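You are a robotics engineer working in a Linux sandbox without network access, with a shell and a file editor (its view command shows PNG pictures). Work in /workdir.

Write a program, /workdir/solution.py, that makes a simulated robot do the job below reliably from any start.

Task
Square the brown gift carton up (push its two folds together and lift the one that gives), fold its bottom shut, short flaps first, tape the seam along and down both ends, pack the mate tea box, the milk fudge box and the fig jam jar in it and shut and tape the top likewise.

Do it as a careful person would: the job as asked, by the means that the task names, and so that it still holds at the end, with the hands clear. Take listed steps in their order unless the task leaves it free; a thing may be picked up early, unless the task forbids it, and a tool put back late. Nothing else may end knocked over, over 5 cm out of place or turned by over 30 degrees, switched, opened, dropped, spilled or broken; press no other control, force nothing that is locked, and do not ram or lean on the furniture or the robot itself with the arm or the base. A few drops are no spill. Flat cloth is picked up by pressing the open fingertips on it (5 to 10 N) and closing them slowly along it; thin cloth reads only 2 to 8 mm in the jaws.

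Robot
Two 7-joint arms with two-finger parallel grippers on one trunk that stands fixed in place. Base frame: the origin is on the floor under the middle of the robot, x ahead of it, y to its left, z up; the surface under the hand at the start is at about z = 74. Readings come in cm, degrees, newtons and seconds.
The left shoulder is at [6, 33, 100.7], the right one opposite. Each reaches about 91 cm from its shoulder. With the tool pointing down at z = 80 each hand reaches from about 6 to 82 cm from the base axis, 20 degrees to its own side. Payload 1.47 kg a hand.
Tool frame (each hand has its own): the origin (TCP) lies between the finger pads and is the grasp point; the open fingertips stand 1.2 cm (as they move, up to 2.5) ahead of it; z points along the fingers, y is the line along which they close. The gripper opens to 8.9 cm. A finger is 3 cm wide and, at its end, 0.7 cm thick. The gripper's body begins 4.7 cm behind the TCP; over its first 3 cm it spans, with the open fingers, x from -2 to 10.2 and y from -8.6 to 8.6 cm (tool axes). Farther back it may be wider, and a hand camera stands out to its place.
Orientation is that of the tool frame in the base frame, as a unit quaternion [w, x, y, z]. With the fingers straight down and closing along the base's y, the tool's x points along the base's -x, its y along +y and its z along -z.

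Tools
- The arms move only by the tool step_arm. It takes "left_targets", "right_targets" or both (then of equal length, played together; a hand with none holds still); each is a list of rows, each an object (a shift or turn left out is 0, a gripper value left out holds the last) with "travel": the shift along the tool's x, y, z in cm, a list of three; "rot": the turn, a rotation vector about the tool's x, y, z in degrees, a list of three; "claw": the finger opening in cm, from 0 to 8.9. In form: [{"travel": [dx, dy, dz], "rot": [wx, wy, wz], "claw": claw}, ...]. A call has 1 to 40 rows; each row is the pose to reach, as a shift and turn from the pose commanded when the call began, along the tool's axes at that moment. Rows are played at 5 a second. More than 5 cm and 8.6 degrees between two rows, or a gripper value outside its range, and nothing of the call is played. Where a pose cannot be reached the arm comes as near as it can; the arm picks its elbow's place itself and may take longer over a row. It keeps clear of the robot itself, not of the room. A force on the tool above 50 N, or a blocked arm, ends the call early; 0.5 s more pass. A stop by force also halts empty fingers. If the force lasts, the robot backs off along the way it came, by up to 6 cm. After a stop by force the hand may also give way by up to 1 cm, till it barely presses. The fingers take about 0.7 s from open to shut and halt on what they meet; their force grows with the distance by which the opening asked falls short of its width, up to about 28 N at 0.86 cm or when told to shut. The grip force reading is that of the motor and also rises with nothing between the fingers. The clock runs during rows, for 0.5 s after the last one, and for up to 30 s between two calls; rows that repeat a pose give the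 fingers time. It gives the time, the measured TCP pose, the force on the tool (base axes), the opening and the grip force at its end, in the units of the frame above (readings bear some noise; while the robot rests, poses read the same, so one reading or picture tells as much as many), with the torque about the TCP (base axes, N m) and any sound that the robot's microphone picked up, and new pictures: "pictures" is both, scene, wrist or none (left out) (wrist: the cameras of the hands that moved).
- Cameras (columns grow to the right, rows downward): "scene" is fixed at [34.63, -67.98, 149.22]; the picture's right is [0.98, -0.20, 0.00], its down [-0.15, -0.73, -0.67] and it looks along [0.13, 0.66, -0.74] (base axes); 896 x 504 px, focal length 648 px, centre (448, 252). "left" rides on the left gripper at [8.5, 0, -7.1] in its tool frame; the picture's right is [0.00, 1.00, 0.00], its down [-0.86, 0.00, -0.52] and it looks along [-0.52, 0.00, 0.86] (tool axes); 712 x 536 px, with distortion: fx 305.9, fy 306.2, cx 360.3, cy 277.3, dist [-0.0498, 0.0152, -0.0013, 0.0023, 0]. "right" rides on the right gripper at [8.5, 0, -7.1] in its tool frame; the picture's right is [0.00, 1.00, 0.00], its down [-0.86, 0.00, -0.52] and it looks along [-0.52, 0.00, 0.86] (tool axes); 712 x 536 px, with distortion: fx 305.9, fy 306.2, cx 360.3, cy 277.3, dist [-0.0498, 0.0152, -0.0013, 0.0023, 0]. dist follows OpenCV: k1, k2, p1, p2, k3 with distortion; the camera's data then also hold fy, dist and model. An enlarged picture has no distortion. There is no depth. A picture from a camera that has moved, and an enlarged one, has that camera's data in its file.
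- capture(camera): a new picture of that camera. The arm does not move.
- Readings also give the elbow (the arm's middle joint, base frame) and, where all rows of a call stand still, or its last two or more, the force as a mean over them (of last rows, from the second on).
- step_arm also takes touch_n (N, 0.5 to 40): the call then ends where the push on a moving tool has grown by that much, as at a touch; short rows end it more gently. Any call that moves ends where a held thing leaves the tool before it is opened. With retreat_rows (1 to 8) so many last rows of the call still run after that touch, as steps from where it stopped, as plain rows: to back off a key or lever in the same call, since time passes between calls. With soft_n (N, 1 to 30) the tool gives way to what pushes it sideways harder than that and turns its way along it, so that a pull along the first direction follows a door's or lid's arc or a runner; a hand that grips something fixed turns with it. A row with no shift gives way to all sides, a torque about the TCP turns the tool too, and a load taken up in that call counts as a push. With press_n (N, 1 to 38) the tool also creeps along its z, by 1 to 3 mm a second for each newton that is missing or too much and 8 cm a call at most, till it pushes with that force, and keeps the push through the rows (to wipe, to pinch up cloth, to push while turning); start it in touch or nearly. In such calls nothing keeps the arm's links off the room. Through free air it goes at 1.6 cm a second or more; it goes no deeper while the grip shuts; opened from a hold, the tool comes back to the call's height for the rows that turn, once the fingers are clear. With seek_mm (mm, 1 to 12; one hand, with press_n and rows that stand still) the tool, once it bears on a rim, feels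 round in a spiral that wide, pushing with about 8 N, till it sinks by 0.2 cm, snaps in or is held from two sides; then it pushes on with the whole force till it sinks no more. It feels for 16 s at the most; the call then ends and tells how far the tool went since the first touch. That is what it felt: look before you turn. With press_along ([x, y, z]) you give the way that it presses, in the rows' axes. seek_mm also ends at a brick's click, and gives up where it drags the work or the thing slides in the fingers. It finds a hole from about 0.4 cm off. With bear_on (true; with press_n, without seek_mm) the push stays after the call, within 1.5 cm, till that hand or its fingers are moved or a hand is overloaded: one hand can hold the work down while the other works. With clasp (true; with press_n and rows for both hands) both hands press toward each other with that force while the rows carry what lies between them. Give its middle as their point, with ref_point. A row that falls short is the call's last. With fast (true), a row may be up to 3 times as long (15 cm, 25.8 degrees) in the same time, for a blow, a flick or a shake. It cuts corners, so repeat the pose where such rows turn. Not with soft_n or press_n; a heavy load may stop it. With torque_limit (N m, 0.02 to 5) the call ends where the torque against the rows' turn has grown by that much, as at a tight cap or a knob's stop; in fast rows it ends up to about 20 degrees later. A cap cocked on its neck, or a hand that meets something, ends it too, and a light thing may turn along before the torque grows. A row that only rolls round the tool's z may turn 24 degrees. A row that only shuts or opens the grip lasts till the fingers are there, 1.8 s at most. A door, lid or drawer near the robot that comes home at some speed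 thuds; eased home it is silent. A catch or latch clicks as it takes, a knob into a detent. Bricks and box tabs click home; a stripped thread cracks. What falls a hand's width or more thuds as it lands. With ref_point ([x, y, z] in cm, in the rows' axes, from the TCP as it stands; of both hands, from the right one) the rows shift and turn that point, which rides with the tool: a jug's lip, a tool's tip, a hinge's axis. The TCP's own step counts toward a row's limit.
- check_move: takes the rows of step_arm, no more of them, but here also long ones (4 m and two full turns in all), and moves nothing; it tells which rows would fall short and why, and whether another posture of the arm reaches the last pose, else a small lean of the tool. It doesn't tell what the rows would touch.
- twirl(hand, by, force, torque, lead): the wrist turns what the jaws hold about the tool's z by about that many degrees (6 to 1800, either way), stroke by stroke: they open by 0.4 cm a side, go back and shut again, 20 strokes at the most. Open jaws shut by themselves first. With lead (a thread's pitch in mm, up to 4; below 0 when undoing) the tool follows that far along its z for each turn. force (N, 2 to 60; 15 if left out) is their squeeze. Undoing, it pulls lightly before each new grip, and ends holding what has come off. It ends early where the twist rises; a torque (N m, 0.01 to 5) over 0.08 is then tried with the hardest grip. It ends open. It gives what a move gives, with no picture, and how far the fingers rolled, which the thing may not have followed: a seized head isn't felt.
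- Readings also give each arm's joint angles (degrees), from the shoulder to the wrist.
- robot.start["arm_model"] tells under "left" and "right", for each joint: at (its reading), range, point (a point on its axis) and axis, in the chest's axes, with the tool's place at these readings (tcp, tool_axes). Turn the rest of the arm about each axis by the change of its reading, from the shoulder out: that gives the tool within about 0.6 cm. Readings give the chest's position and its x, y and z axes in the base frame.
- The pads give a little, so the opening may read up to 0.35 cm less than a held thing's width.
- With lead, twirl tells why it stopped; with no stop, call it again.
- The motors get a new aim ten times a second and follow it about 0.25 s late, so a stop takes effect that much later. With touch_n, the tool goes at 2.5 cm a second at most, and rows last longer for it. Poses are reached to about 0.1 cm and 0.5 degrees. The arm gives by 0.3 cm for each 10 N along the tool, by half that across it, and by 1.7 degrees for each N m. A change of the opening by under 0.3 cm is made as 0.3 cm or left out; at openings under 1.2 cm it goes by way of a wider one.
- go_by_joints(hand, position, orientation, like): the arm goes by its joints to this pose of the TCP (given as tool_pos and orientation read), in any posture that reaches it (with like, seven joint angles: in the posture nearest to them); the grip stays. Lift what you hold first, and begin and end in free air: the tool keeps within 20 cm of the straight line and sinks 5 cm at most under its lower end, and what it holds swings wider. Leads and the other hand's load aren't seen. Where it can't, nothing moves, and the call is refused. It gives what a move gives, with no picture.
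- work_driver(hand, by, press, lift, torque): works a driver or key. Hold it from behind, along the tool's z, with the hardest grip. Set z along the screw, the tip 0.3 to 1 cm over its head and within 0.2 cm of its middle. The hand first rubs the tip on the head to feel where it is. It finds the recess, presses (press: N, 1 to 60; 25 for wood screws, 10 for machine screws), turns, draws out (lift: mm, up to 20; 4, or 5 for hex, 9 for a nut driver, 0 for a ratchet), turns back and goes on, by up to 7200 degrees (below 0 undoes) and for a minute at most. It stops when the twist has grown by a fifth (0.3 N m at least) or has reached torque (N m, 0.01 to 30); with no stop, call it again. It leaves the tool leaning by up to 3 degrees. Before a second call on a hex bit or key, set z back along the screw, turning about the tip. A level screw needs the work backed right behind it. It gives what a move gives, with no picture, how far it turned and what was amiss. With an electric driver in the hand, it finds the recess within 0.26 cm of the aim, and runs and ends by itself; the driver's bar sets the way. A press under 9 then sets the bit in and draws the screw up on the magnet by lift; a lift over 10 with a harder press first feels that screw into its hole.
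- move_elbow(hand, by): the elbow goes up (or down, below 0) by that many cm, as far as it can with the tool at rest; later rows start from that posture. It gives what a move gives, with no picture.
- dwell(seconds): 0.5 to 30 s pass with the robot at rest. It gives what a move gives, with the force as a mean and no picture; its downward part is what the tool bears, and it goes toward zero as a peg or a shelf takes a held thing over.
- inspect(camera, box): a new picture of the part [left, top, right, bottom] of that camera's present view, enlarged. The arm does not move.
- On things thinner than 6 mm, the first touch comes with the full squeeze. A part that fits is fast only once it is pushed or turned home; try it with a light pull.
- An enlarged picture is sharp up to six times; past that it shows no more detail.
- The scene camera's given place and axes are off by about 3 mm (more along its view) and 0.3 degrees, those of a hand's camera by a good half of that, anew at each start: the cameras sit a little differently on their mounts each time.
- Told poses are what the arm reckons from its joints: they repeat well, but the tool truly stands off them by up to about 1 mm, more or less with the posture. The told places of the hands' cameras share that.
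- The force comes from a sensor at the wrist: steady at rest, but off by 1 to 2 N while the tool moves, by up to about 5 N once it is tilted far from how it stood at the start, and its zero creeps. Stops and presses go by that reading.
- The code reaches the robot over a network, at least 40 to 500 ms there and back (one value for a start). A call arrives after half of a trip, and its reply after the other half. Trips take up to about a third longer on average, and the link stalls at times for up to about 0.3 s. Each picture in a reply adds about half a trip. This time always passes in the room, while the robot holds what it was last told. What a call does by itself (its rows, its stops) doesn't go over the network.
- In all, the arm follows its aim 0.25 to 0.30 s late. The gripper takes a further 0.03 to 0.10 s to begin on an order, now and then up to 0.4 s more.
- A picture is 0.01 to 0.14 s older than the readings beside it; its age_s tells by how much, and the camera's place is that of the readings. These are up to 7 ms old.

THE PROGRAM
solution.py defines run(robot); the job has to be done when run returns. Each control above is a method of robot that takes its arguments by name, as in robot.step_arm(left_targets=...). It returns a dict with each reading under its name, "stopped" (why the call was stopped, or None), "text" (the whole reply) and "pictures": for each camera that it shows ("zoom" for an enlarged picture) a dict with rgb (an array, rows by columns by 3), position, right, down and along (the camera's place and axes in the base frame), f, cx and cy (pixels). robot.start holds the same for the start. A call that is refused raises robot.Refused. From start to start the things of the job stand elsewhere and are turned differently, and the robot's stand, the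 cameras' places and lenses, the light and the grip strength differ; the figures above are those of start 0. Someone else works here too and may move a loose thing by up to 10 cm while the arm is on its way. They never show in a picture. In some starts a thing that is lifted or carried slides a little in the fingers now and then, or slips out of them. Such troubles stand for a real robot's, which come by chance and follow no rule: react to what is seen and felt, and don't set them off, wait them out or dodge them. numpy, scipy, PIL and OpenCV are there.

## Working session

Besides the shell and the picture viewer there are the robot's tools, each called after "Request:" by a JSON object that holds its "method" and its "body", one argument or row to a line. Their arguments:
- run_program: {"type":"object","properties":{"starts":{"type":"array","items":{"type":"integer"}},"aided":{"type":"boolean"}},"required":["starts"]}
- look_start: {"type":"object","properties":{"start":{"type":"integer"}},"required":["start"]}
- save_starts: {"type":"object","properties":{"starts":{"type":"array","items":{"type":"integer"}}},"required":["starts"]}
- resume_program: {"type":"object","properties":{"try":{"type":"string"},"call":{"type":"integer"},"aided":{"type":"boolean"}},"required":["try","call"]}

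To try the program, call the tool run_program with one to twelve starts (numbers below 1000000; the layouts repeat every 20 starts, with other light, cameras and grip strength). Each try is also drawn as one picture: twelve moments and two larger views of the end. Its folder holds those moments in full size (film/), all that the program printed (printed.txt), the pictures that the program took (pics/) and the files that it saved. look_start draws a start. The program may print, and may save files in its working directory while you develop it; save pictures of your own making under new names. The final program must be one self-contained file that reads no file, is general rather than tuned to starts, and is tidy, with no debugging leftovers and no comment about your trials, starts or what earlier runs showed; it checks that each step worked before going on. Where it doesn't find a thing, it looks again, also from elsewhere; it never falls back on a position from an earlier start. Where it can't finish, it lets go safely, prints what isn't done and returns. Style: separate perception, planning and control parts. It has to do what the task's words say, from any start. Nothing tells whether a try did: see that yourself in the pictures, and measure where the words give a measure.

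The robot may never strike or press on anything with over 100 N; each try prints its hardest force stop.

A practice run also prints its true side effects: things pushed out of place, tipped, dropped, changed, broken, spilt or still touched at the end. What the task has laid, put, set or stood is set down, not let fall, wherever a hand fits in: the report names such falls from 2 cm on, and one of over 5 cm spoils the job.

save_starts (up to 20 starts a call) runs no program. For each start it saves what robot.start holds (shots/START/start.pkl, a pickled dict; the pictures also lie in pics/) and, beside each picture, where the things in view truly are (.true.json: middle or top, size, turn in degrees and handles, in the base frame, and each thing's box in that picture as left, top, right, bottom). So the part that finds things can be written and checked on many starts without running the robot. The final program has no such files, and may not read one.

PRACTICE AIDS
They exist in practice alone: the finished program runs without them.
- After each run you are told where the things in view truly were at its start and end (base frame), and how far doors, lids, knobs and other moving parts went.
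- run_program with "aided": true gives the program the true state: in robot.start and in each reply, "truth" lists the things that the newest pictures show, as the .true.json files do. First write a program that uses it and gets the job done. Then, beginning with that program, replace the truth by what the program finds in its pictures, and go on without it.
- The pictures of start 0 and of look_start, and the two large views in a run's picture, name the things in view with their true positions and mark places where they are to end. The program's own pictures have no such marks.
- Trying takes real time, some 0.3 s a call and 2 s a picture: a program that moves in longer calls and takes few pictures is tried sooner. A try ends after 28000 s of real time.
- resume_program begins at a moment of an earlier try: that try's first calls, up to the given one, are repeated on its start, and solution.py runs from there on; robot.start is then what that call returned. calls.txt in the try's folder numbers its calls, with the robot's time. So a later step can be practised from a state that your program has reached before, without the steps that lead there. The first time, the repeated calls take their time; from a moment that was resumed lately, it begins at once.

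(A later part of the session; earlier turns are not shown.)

```bash
cd /workdir && f(){ sed -E 's/ [lrfb][bt]-?[0-9]+\b//g; s/ +/ /g; s/\[ /[/g; s/ RW[0-9]+| [BL]W[0-9]+//g; s/; the commanded pose is now the measured one//' ; }
echo "## 37"; sed -n '/== shut the top/,$p' runs/043_start37/log.txt | f | cut -c1-250 | head -32; echo "## 21"; sed -n '/== pack the jam/,$p' runs/043_start21/log.txt | f | grep -v inside | cut -c1-140 | head -10; echo "## 29"; sed -n '/== pack the jam/,/== shut/p' runs/043_start29/log.txt | f | grep -v inside | cut -c1-140
```

```text
## 37
== shut the top and tape one half t986 call 564
 #65 carton (45.97 -17.65 89.0) [4. -1.] [0.79] err -0.23 0.20 -0.0
 #66 carton (46.03 -17.91 89.0) [0.81] err -0.17 -0.06 -0.0
 tape [1.2 0.2 0. 0.1 0. 0. -0. -0. 0. -0. -0. -0. 0. 0. 0. ]
 #67 tape gun flat (51.58 -52.34 11.2) [0.88] err 
 #68 close tape gun (51.17 -52.04 11.4) [0.86] err -0.07 0.11 0.4 tilt 0 z76.9
 seat [0.1 -0.2 0.1 0. ] 0.9
 seat [0.6 -0.1 1.1 0.1] 0.89
 found [-0.11 -9.65 1.24] [-0.2 0.4 1.2]
 found [-0.24 -13.19 -5.24] [0. -0.4 -0.1]
 pushes [6.1, 6.2, 6.1, 6.6, 9.0, 8.0, 8.1, 9.3, 9.4, 11.1, 9.4, 10.0, 8.0] 2.21 [-1.6 1. 10.6]
 seat [0.7 -0.2 1.5 0.1] 0.89
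 put down [39.64 -52.71 105.95] 0.0
TROUBLE the tape gun is not in the hand t1178 call 659 L F[-1.5 1. 10.6] g0.00 R F[-1.3 -0.8 0.1] g6.53 | [37.5, -17.7, 79.2] y89.0 t90
== shut the top and tape one half t1178 call 659
 #72 carton (46.05 -17.83 88.8) [0.81] err -0.15 0.02 -0.2
 tape [1.5 1.5 1.6 1.4 1.3 1.3 1.1 1. 0.9 0.9 1. 0. 0. 0. 0. ]
== see the tape gun back in its place t1193 call 667
 #73 tape gun upside down (33.70 -53.90 92.2) [0.74] err -0.07 -0.13 0.2 tilt 174 z76.7
 put down [38.95 -51.75 77.16] 2.21
 #74 tape gun upside down (51.62 -51.98 12.0) [0.75] err 0.29 -0.03 0.0 tilt 176 z76.7
 put down [39.38 -51.87 87.58] 2.21
 #75 tape gun on its roll at 51 (48.23 -47.32 26.4) [0.71] err -1.89 -1.11 -0.6 tilt 90 z82.7
 #76 tape gun on its roll at 51 (50.62 -52.20 34.3) [0.73] err -1.65 -1.41 -0.7 tilt 90 z82.7
 #77 tape gun on its roll at 27 (55.69 -58.40 59.1) [0.55] err -0.91 -1.26 25.1 tilt 90 z82.7
 #77 tape gun on its roll at 51 (55.04 -58.51 31.4) [0.73] err -1.56 -1.36 -2.6 tilt 90 z82.7
 #78 tape gun flat (63.87 -67.34 82.5) [0.66] err 
 #79 tape gun flat (63.80 -67.40 81.9) [0.8] err 
 check right right hand would fall short: row 1, 2, 3, 4, 5, 6, 7, 8, 9, 10 (row 1: joint 1, 7 at its end (1 is at the shoulder); short by 0.9 cm and 11.0 degrees; another posture of the arm reaches the last pose)
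TROUBLE the right arm cannot reach what it has to t1349 call 747 L F[-0.1 -0.1 -0.2] g0.00 R F[-0.5 -0.4 -0.6] g8.83 | [37.5, -17.7, 79.2] y89.0 t90
== see the tape gun back in its place t1356 call 749
 #80 tape gun flat (63.85 -67.37 82.2) [0.66] err 
## 21
== pack the jam jar t918 call 525
 #59 carton above (49.54 -19.32 89.9) [0.81] err -0.06 0.44 0.9 
 #60 jam jar jam jar (70.07 -3.40 7.0) [0.78] err -0.03 0.00 -64.0 tilt 0 z77.0
 #61 close jam jar (69.51 -3.71 18.0) [0.74] err 0.51 0.89 -53.0 tilt 0 z77.0
TROUBLE the fingers came down on the jam jar t947 call 542 L F[0.3 0.6 0.7] g8.00 R F[0.7 -0.9 -0.2] g8.83 | [40.9, -19.6, 79.2] y89.0 t90
 short left [69.5 -3.33 104.5 ] [69.36 -3.32 94.14] [[27.5, 62.0, -6.8, 28.5, 18.8, 83.8, 113.1]] []
 short left [69.36 -3.32 99.14] [69.22 -3.29 94.9 ] [[26.9, 65.4, -6.6, 21.0, 18.7, 87.7, 114.2]] []
 short left [69.22 0.25 104.5 ] [69.14 0.32 99.79] [[24.3, 59.3, -6.6, 23.8, 18.7, 91.6, 112.2]] []
== pack the jam jar t959 call 547
 #62 carton above (49.53 -19.32 90.0) [0.78] err -0.07 0.44 1.0 
## 29
== pack the jam jar t894 call 526
 #59 carton above (42.13 -16.38 90.0) [0.7] err 0.03 0.32 -0.0 
 #61 jam jar jam jar (25.25 14.50 0.3) [0.53] err -0.15 0.20 -68.7 tilt 0 z77.0
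TROUBLE the jam jar is not found t919 call 548 L F[0.2 0.3 0.4] g8.88 R F[-0.3 -0.1 0. ] g8.88 | [33.4, -16.7, 79.2] y90.0 t90
== pack the jam jar t925 call 550
 #63 carton above (42.13 -16.40 89.9) [0.71] err 0.03 0.30 -0.1 
 #65 jam jar jam jar (25.29 14.52 7.9) [0.65] err -0.11 0.22 -61.1 tilt 0 z77.0
 #67 close jam jar (25.05 14.35 33.9) [0.85] err -0.35 0.05 -35.1 tilt 0 z77.0
 put 0.37
 #68 carton above (42.15 -16.36 90.0) [0.68] err 0.05 0.34 0.0 
== shut the top and tape one half t1010 call 599
```

```bash
cd /workdir; ls; wc -l src/*.py
```

```text
__pycache__
dev
last.sh
logs.sh
mk.sh
mont.py
pics
runs
shots
solution.py
src
start0
sum.sh
v
  128 src/0_head.py
  325 src/1_see.py
  423 src/2_plan.py
  181 src/3_control.py
  672 src/4_job.py
 1729 total
```

```bash
cd /workdir; cat src/0_head.py src/1_see.py
```

```text
"""Square up a flat carton, shut and tape its bottom, pack three goods, shut and tape its top.

Parts: geometry, perception (Eyes), planning (poses and postures), control (Rig), the job.
Lengths are in cm, angles in degrees, forces in N, all in the base frame.
"""
from collections import namedtuple
from contextlib import ExitStack, suppress
from copy import copy

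import cv2
import numpy as np
from scipy.optimize import minimize
from scipy.spatial.transform import Rotation

# ======================================================================================
# Geometry and the sizes of things
# ======================================================================================
X, Y, Z = np.eye(3)
HANDS = ("left", "right")
SIDE = {"left": 1, "right": -1}
TABLE = 74.0
OPEN = 8.9
CAMERA_AT = np.array([8.5, 0.0, -7.1])  # in the tool's axes, as are its right, down and forward
CAMERA_AXES = np.array([[0, 1, 0], [-0.856, 0, -0.517], [-0.517, 0, 0.856]])

LONG, SHORT, WALL, FLAP, BOARD = 24.3, 17.4, 10.1, 8.45, 0.35  # crease to crease
DEPTH = 27.4  # over the open flaps
LYING = (SHORT + BOARD) / 2  # height of the walls' middle: on a long wall,
ON_FLAPS = WALL / 2 + 0.05 + FLAP  # on the open top flaps,
UPRIGHT = WALL / 2 + 0.25  # and on the shut bottom
CREASE = WALL / 2 + 0.05  # from the walls' middle to a long flap's crease
BOTTOM_UP, TOP_UP = ON_FLAPS + CREASE, UPRIGHT + CREASE  # heights of the end that is up
FLOOR = 0.6  # of the upright carton, over the table

GOODS = {"tea box": (11.0, 5.0, 4.0), "fudge box": (9.5, 4.8, 3.0), "jam jar": (5.4, 5.4, 6.1)}

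# The tape gun's axes: from the handle to the nose, toward the blade, and up as it lies.
GUN_WIDTH = 2.2  # of its handle
GUN_ROLLER = np.array([10.6, -6.0, 0.0])  # from the hub of the roll


class Trouble(Exception):
    """A step did not go as it should."""


class FellShort(Trouble):
    """An arm could not follow its rows in the posture that it had."""


def sin(angle):
    return np.sin(np.radians(angle))


def cos(angle):
    return np.cos(np.radians(angle))


def unit(v):
    return np.asarray(v, float) / np.linalg.norm(v)


def turn(axis, angle):
    return Rotation.from_rotvec(unit(axis) * np.radians(angle)).as_matrix()


def tool_axes(z, x):
    """The tool's orientation with the fingers along z and the camera on the side of x."""
    z = unit(z)
    x = unit(x - z * (x @ z))
    return np.column_stack([x, np.cross(z, x), z])


def sweep(start, end, step):
    """Even steps after start, up to and with end."""
    return np.linspace(start, end, 2 + int(abs(end - start) / step))[1:]


class Pose(namedtuple("Pose", "p R claw", defaults=[None])):
    """Place and orientation of a TCP, and the opening of its fingers."""

    def moved(self, shift):
        return self._replace(p=self.p + shift)

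    def opened(self, claw):
        return self._replace(claw=claw)

    def carrying(self, other):
        """A pose given in this pose's axes, in the base frame."""
        return Pose(self.p + self.R @ other.p, self.R @ other.R)

    def place(self, points):
        """Points given in this pose's axes, in the base frame."""
        return self.p + points @ self.R.T

    def inverse(self):
        return Pose(-self.R.T @ self.p, self.R.T)


class Spot:
    """A place on the table and a heading: `along` is the thing's length, `across` its width."""

    def __init__(self, x, y, yaw):
        self.x, self.y, self.yaw = x, y, yaw
        self.along = np.array([cos(yaw), sin(yaw), 0])
        self.across = np.array([sin(yaw), -cos(yaw), 0])

    def at(self, along=0.0, across=0.0, up=0.0):
        return np.array([self.x, self.y, TABLE + up]) + along * self.along + across * self.across

    def pose(self):
        """Its axes: along, to the left and up."""
        return Pose(self.at(), turn(Z, self.yaw))

    def distance(self, other):
        return np.hypot(self.x - other.x, self.y - other.y)

    def __repr__(self):  #D
        return "(%.2f %.2f %.1f)" % (self.x, self.y, self.yaw)  #D


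# The ways in which the tape gun can rest on the table.
GUN_RESTS = {"flat": Pose(2.9 * Z, np.eye(3)),
             "upside down": Pose(2.95 * Z, turn(Y, -4.4) @ turn(X, 180)),
             "on its roller": Pose(5.9 * Z, turn(Y, -6.8) @ turn(X, 90)),
             **{f"on its roll at {pitch}": Pose(5.3 * Z, turn(Y, pitch) @ turn(X, -90))
                for pitch in (-21, 27, 51, 3)}}
GUN_HOLD = Pose(np.array([-8.7, -2.7, 0.6]), tool_axes(X - Z, X))  # the TCP in the gun's axes
SITE = Spot(46, -18, 90)  # where both arms work on the carton best

# ======================================================================================
# Perception
# ======================================================================================
# Ranges of hue (degrees), saturation and brightness, with the table's grey as 0, 0 and 1.
COLOURS = {
    "card": [(24, 46, 0.2, 0.85, 0.15, 9)],
    "red": [(335, 360, 0.35, 1, 0.25, 9), (0, 12, 0.35, 1, 0.25, 9)],
    "tape": [(0, 38, 0.48, 0.9, 0.3, 9), (335, 360, 0.48, 1, 0.3, 9)],
    "green": [(75, 185, 0.13, 1, 0.12, 9)],
    "yellow": [(38, 70, 0.18, 1, 1.1, 9), (32.5, 70, 0.5, 1, 0.75, 9)],
    "any": [(0, 360, 0.24, 1, 0.3, 9)],
    "greener": [(100, 215, 0.25, 1, 0.3, 9)],  # these two with the carton's floor as the grey
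    "brighter": [(32, 100, 0.1, 1, 1.3, 9), (0, 100, 0, 1, 1.85, 9), (100, 360, 0, 0.3, 1.85, 9)],
}
GOOD_MATCH, SURE_MATCH = 0.58, 0.69


class View:
    """A hand camera's picture without its distortion, colour cast and the robot's own parts."""

    def __init__(self, picture, fingers, other_arm):
        K = np.array([[picture["f"], 0, picture["cx"]], [0, picture["fy"], picture["cy"]], [0, 0, 1]])
        self.focal = picture["f"]
        self.position = np.array(picture["position"], float)
        self.matrix = K @ np.array([picture["right"], picture["down"], picture["along"]])
        rgb = cv2.undistort(np.ascontiguousarray(picture["rgb"]), K, np.array(picture["dist"], float))
        rgb = cv2.GaussianBlur(rgb.astype(np.float32), (0, 0), 0.7)
        self.clear = self._unhidden(rgb.shape[:2], fingers, other_arm)
        self._balance(rgb, self._table_grey(rgb))

    def _balance(self, rgb, grey):
        self.rgb = rgb / grey
        self.hsv = cv2.cvtColor(self.rgb, cv2.COLOR_RGB2HSV)
        self._fields = {}

    def cut_to(self, points):
        """Only the part within some points' outline, with its main colour as the grey."""
        part, region = copy(self), np.zeros(self.clear.shape, np.uint8)
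        cv2.fillConvexPoly(region, cv2.convexHull(self.project(points).astype(np.int32)), 1)
        part.clear = self.clear & (region > 0)
        part._balance(self.rgb, np.median(self.rgb[part.clear], 0))
        return part

    def _unhidden(self, size, fingers, other_arm):
        hidden = np.zeros(size, np.uint8)
        hidden[478:] = 1
        for piece in fingers:
            cv2.fillConvexPoly(hidden, cv2.convexHull(self.project(piece).astype(np.int32)), 1)
        for centre, radius in other_arm:
            depth = self.matrix[2] @ (centre - self.position)
            if depth > 2 * radius:
                u, v = self.project(centre).astype(int)
                stretch = np.linalg.norm(centre - self.position) / depth
                cv2.circle(hidden, (u, v), int(radius * stretch * self.focal / depth), 1, -1)
        return cv2.dilate(hidden, np.ones((9, 9), np.uint8)) == 0

    def _table_grey(self, rgb):
        _, saturation, value = cv2.cvtColor(rgb, cv2.COLOR_RGB2HSV)[::4, ::4].transpose(2, 0, 1)
        plain = self.clear[::4, ::4] & (saturation < 0.22) & (value > 45) & (value < 215)
        return np.median(rgb[::4, ::4][plain], 0) if plain.sum() > 200 else np.float32(120)

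    def project(self, points):
        seen = (points - self.position) @ self.matrix.T
        return seen[..., :2] / np.maximum(seen[..., 2:], 1.0)

    def ground(self, pixel, up):
        """Where a pixel's ray is at a height over the table."""
        ray = np.linalg.solve(self.matrix, [pixel[0], pixel[1], 1])
        return self.position + ray * (TABLE + up - self.position[2]) / min(ray[2], -0.05)

    def mask(self, colour):
        return self.clear & np.any([cv2.inRange(self.hsv, np.float32(r[::2]), np.float32(r[1::2]))
                                    for r in COLOURS[colour]], 0)

    def field(self, colour, blur):
        """Per pixel, blurred: how much has that colour, and how much can be seen."""
        if (colour, blur) not in self._fields:
            layers = np.dstack([self.mask(colour), self.clear]).astype(np.float32)
            self._fields[colour, blur] = cv2.GaussianBlur(layers, (0, 0), blur, borderType=cv2.BORDER_CONSTANT)
        return self._fields[colour, blur]


def sample(image, pixels):
    """An image's values at pixels of any array shape; 0 outside."""
    flat = np.float32(pixels).reshape(1, -1, 2).clip(-9, 9999)
    values = cv2.remap(image, flat, None, cv2.INTER_LINEAR)
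    return values.reshape(pixels.shape[:-1] + image.shape[2:])


def finger_pieces(pose, gap):
    """Convex pieces that cover a hand's fingers."""
    elbow = np.interp(gap, [0, 5.5, OPEN], [5.2, 7.6, 8.8])
    outline = [[(0, tip_length(gap)), (0.9, tip_length(gap)), (0, -3), (1.9, -3)],
               [(0, -1.5), (1.7, -1.5), (3.2, -3.6), (elbow - gap / 2, -6.7), (-1, -5)]]
    return [pose.p + np.array([[x, side * (gap / 2 + y), z] for y, z in piece for x in (-1.6, 1.6)]) @ pose.R.T
            for piece in outline for side in (-1, 1)]


def arm_balls(pose, joints):
    """Balls that cover an arm, from its joints' places and its hand's pose."""
    corners = np.vstack([joints[[1, 3, 4, 6]], pose.p - 14 * pose.R[:, 2]])
    balls = [(a + (b - a) * k, 8) for a, b in zip(corners, corners[1:]) for k in np.linspace(0, 1, 8)]
    hand = [(0, 0, 0, 3.5), (0, 3.5, -1, 3), (0, -3.5, -1, 3), (0, 4, -6, 5), (0, -4, -6, 5),
            (0, 0, -10, 7), (9, 0, -8, 4), (6, 0, -12, 4)]
    return balls + [(pose.p + pose.R @ ball[:3], ball[3]) for ball in hand]


def block(along, left, up):
    return np.array([[a, b, c] for a in along for b in left for c in up], float)


def box(length, width, height):
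    return block((-length / 2, length / 2), (-width / 2, width / 2), (0, height))


def disc(radius, *heights):
    return np.array([[radius * cos(a), radius * sin(a), z] for a in range(0, 360, 20) for z in heights])


class Shape(namedtuple("Shape", "name parts")):
    """A thing as the cameras see it: convex parts, each a colour and its corners."""

    def placed(self, pose):
        return Shape(self.name, [(colour, pose.place(points)) for colour, points in self.parts])


def tube(angle):
    """The carton lying on a long wall, with its end walls risen to an angle."""
    low = block((-LONG / 2 - 0.1, LONG / 2 + 0.1), (-DEPTH / 2, DEPTH / 2), (0, BOARD))
    high = low + [-(SHORT - 0.7 * cos(angle)) * cos(angle), 0, SHORT * sin(angle)]
    return Shape("carton", [("card", np.vstack([low, high]))])


def standing(top, flaps=()):
    """The carton on end: shut at that height, or with its long flaps folded in by two angles."""
    points = box(LONG + BOARD, SHORT + BOARD, top + BOARD / 2)
    for side, angle in zip((1, -1), flaps):
        edge = side * (SHORT / 2 + 0.15 - FLAP * sin(angle))
        points = np.vstack([points, block((-LONG / 2, LONG / 2), (edge,), (top + FLAP * cos(angle),))])
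    return Shape("carton", [("card", points)])


ON_ITS_SIDE = Shape("carton", [
    ("card", block((-LONG / 2 - 0.2, LONG / 2 + 0.2), (-UPRIGHT, DEPTH / 2), (0, 2 * LYING)))])
LOOKS = {"tea box": Shape("tea box", [("green", box(*GOODS["tea box"]))]),
         "fudge box": Shape("fudge box", [("yellow", box(*GOODS["fudge box"]))]),
         "jam jar": Shape("jam jar", [("yellow", disc(2.6, 5.7, 6.1))])}
GUN_HANDLE = block((-18.8, -6.0), (-3.7, -1.5), (-1.5, 1.5))
GUN_HUB = disc(3.7, 2.45)
GUN_TAPE = np.vstack([disc(5.3, -2.4, 2.4), disc(1.2, -2.4, 2.4) + GUN_ROLLER])


def gun_shape(rest):
    """The handle, and the hub, the tape or what the gun's side plate leaves open of the hub."""
    parts = {"flat": [("red", GUN_HUB), ("red", GUN_HANDLE)],
             "upside down": [("red", np.minimum(GUN_HANDLE, [-9, 9, 9])),
                             ("red", np.maximum(-GUN_HUB, [-3.4, 1.4, -9]))]}
    on_edge = [("red", GUN_HANDLE), ("tape", GUN_TAPE)]
    return Shape("tape gun", parts.get(rest, on_edge)).placed(GUN_RESTS[rest])


def outline_contrast(view, colour, points, reach):
    """How well a convex body's outline parts a colour from the rest, and how much of it shows."""
    corners = cv2.convexHull(np.float32(view.project(points)))[:, 0]
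    edges = np.roll(corners, -1, 0) - corners
    lengths = np.hypot(*edges.T) + 1e-6
    run = np.r_[0, np.cumsum(lengths)]
    at = (np.arange(72) + 0.5) / 72 * run[-1]
    index = np.searchsorted(run, at) - 1
    forward = edges[index] / lengths[index, None]
    pixels = corners[index] + forward * (at - run[index])[:, None]
    outward = reach * forward[:, ::-1] * [1, -1]
    inner, outer = sample(view.field(colour, 0.6 * reach), np.array([pixels - outward, pixels + outward]))
    return np.array([inner[:, 0] @ outer[:, 1] - outer[:, 0] @ inner[:, 1], inner[:, 1] @ outer[:, 1]]) / 72


def match(views, shape, reach):
    """The contrast of a shape's outlines in all views, from 0 to 1 where they fit."""
    contrast, seen = np.mean([[outline_contrast(view, *part, reach) for part in shape.parts]
                              for view in views], 0).T
    return np.mean(contrast / (0.9 * np.maximum(seen, 0.25) + 0.1))


def fit(views, shape_at, guess, steps, reaches):
    """Vary the numbers that place a shape till its outlines fit: the numbers, the match."""
    for reach in reaches:
        simplex = guess + np.vstack([np.zeros(len(steps)), np.diag(steps) * reach / 4])
        guess = minimize(lambda x: -match(views, shape_at(x), reach), guess, method="Nelder-Mead",
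                         options={"initial_simplex": simplex, "xatol": 0.01 * reach,
                                  "fatol": 1, "maxfev": 250}).x
    return guess, match(views, shape_at(guess), 2 * reaches[-1])


def refine(views, shape, spot, reaches):
    """The place near a spot where a shape fits best, and how well."""
    best, score = fit(views, lambda x: shape.placed(Spot(*x).pose()),
                      [spot.x, spot.y, spot.yaw], [1, 1, 5], reaches)
    return Spot(*best), score


def search(views, shape, yaws, allowed):
    """Try a shape all over the patches of its colour: the best place that is allowed, its match."""
    colour, points = shape.parts[0]
    middle = points.mean(0)
    size = np.sqrt(np.ptp(points[:, :2], axis=0).prod())
    reach = float(np.clip(0.7 * size, 5, 14))
    trials = []
    for view in views:
        patches = (view.field(colour, 2.0)[..., 0] > 0.5).astype(np.uint8)
        count, labels, stats, centres = cv2.connectedComponentsWithStats(patches)
        for label in range(1, count):
            pixel = np.linalg.norm(view.ground(centres[label], middle[2]) - view.position) / view.focal
            if not 0.3 < stats[label, cv2.CC_STAT_AREA] * (pixel / size) ** 2 < 8:
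                continue
            stride = max(2, int(0.3 * size / pixel))
            inside = np.argwhere(labels[::stride, ::stride] == label)[:, ::-1] * stride
            for seed in [centres[label], *inside]:
                x, y, _ = view.ground(seed, middle[2])
                trials += [Spot(*Spot(x, y, yaw).at(-middle[0], middle[1])[:2], yaw) for yaw in yaws]
    trials = sorted(filter(allowed, trials), key=lambda spot: -match(views, shape.placed(spot.pose()), reach))
    found = [refine(views, shape, spot, (reach, 0.5 * reach, 2.5)) for spot in trials[:6]]
    return max((one for one in found if allowed(one[0])), key=lambda one: one[1], default=(None, 0))


def free_room(views, flat):
    """Bounds of the bare table round the flat carton: near and far x, right and left y."""
    x, y = np.meshgrid(np.arange(18, 85, 0.5), np.arange(-65, 25, 0.5), indexing="ij")
    points = np.dstack([x, y, np.full(x.shape, TABLE)])
    layers = np.array([sample(view.field("any", 1.5), view.project(points)) for view in views])
    seen = layers[..., 1] > 0.9
    offset = points - flat.at(-8.4)
    carton = (np.abs(offset @ flat.along) < 22.5) & (np.abs(offset @ flat.across) < DEPTH / 2 + 2)
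    known = seen.any(0) & ~carton
    taken = known & ((layers[..., 0] > 0.5) | ~seen).all(0)
    floor = taken.sum(1) > 0.5 * np.maximum(known.sum(1), 20)
    near = x[floor & (x[:, 0] < flat.x), 0].max(initial=18)
    taken &= x > near + 2
    far = x[taken & (x > flat.x) & (np.abs(y - SITE.y) < 14)].min(initial=85) - 3
    beside = taken & (np.abs(x - np.clip(SITE.x, near + 10, far - 17)) < 14)
    return near, far, y[beside & (y < flat.y)].max(initial=-65), y[beside & (y > flat.y)].min(initial=25)


def on_table(right, left):
    return lambda spot: 15 < spot.x < 85 and right < spot.y < left


def seam_left(spot):
    """The same place of a two-ended thing, with its length pointing to the left."""
    return Spot(spot.x, spot.y, spot.yaw % 180)


def locate_carton(views, shape, expected):
    """Near where it is expected, else anywhere."""
    spot, score = refine(views, shape, expected, (12, 6, 2.5))
    if score < SURE_MATCH:
        spot, score = max((spot, score), search(views, shape, range(0, 180, 15), on_table(-50, 15)),
                          key=lambda one: one[1])
    return spot, score


def locate_tube(views, expected, angle):
    """The middle of the lying carton's lower wall, the angle of its end walls, and the match."""
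    spot, _ = locate_carton(views, tube(angle), expected)
    if not 0 < spot.yaw % 360 < 180:
        spot = Spot(*spot.at(-SHORT * cos(angle))[:2], spot.yaw % 180)
    best, score = fit(views, lambda x: tube(np.clip(x[3], 1, 140)).placed(Spot(*x[:3]).pose()),
                      [spot.x, spot.y, spot.yaw % 360, angle + 1], [1, 1, 3, 5], (12, 6, 2.5, 2.5))
    return (Spot(*best[:3]), np.clip(best[3], 2, 140)), score


def locate_open(views, expected, top):
    """The carton on end, the angles of its near and far flap, and the match."""
    spot, _ = locate_carton(views, standing(top, (0, 0)), expected)
    best, score = fit(views, lambda x: standing(top, x[3:].clip(-20, 70)).placed(Spot(*x[:3]).pose()),
                      [spot.x, spot.y, spot.yaw % 180, 0, 0], [1, 1, 3, 10, 10], (12, 6, 2.5, 2.5))
    return (Spot(*best[:3]), best[3:].clip(-20, 70)), score


def locate_inside(view, spot):
    """The goods that show in the open carton from above, each with its place."""
    inner, found = view.cut_to(spot.pose().place(box(LONG - 0.6, SHORT - 0.6, 6))), {}
    for name, shape in LOOKS.items():
        colour, points = shape.parts[0]
        shape = Shape(name, [("greener" if colour == "green" else "brighter", points + FLOOR * Z)])
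        place, score = search([inner], shape, headings(name),
                              lambda place: all(place.distance(other) > 4 for other in found.values()))
        report("inside " + name, place, [score])  #D
        if score >= GOOD_MATCH:
            found[name] = place
    return found


def headings(name):
    return [0] if name == "jam jar" else range(0, 180, 30)


def slid(hold, slide):
    """The hold on the gun after a slide along and across its handle and a turn between the pads."""
    return Pose(hold.p - [slide[0], 0, slide[1]], turn(Y, -slide[2]) @ hold.R)


def gun_seat(views, pose):
    """The gun's slide in the fingers as its hub shows it; None where the hub is out of view."""
    def hub(slide):
        gun = pose.carrying(slid(GUN_HOLD, slide).inverse())
        return Shape("hub", [("red", GUN_HUB + slide[3] * Y)]).placed(gun)

    slide, score = fit(views, hub, np.zeros(4), [0.3, 0.3, 2, 0.1], (30, 14, 6, 3, 3))
    trace("   seat", slide.round(1), round(score, 2))  #D
    return slide[:3] if score > SURE_MATCH and (np.abs(slide) < [6, 3, 25, 1.5]).all() else None


def tape_cover(views, spot, top):
    """For each 2 cm of the right end wall and the seam: how much redder than the card beside it."""
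    def redness(cell, across):
        points = np.array([centre + a * spot.across for centre in cell for a in across])
        rgb = np.vstack([sample(view.rgb, view.project(points))[
            sample(view.field("card", 0.7), view.project(points))[:, 1] > 0.9] for view in views]) + 1e-3
        return np.median(np.log(rgb[:, 0] / rgb[:, 1])) if len(rgb) >= len(across) else np.nan

    wall = [[spot.at(-LONG / 2 - 0.2, 0, top - down + d) for d in (-0.4, 0, 0.4)] for down in (4.6, 3, 1.2)]
    seam = [[spot.at(along + d, 0, top + 0.2) for d in (-0.5, 0, 0.5)] for along in range(-11, 12, 2)]
    strip, beside = (-1.6, -1.2, -0.8, 0.8, 1.2, 1.6), (-5, -4.5, -4, 4, 4.5, 5)
    return np.nan_to_num([redness(cell, strip) - redness(cell, beside) for cell in wall + seam]) / 0.12
```

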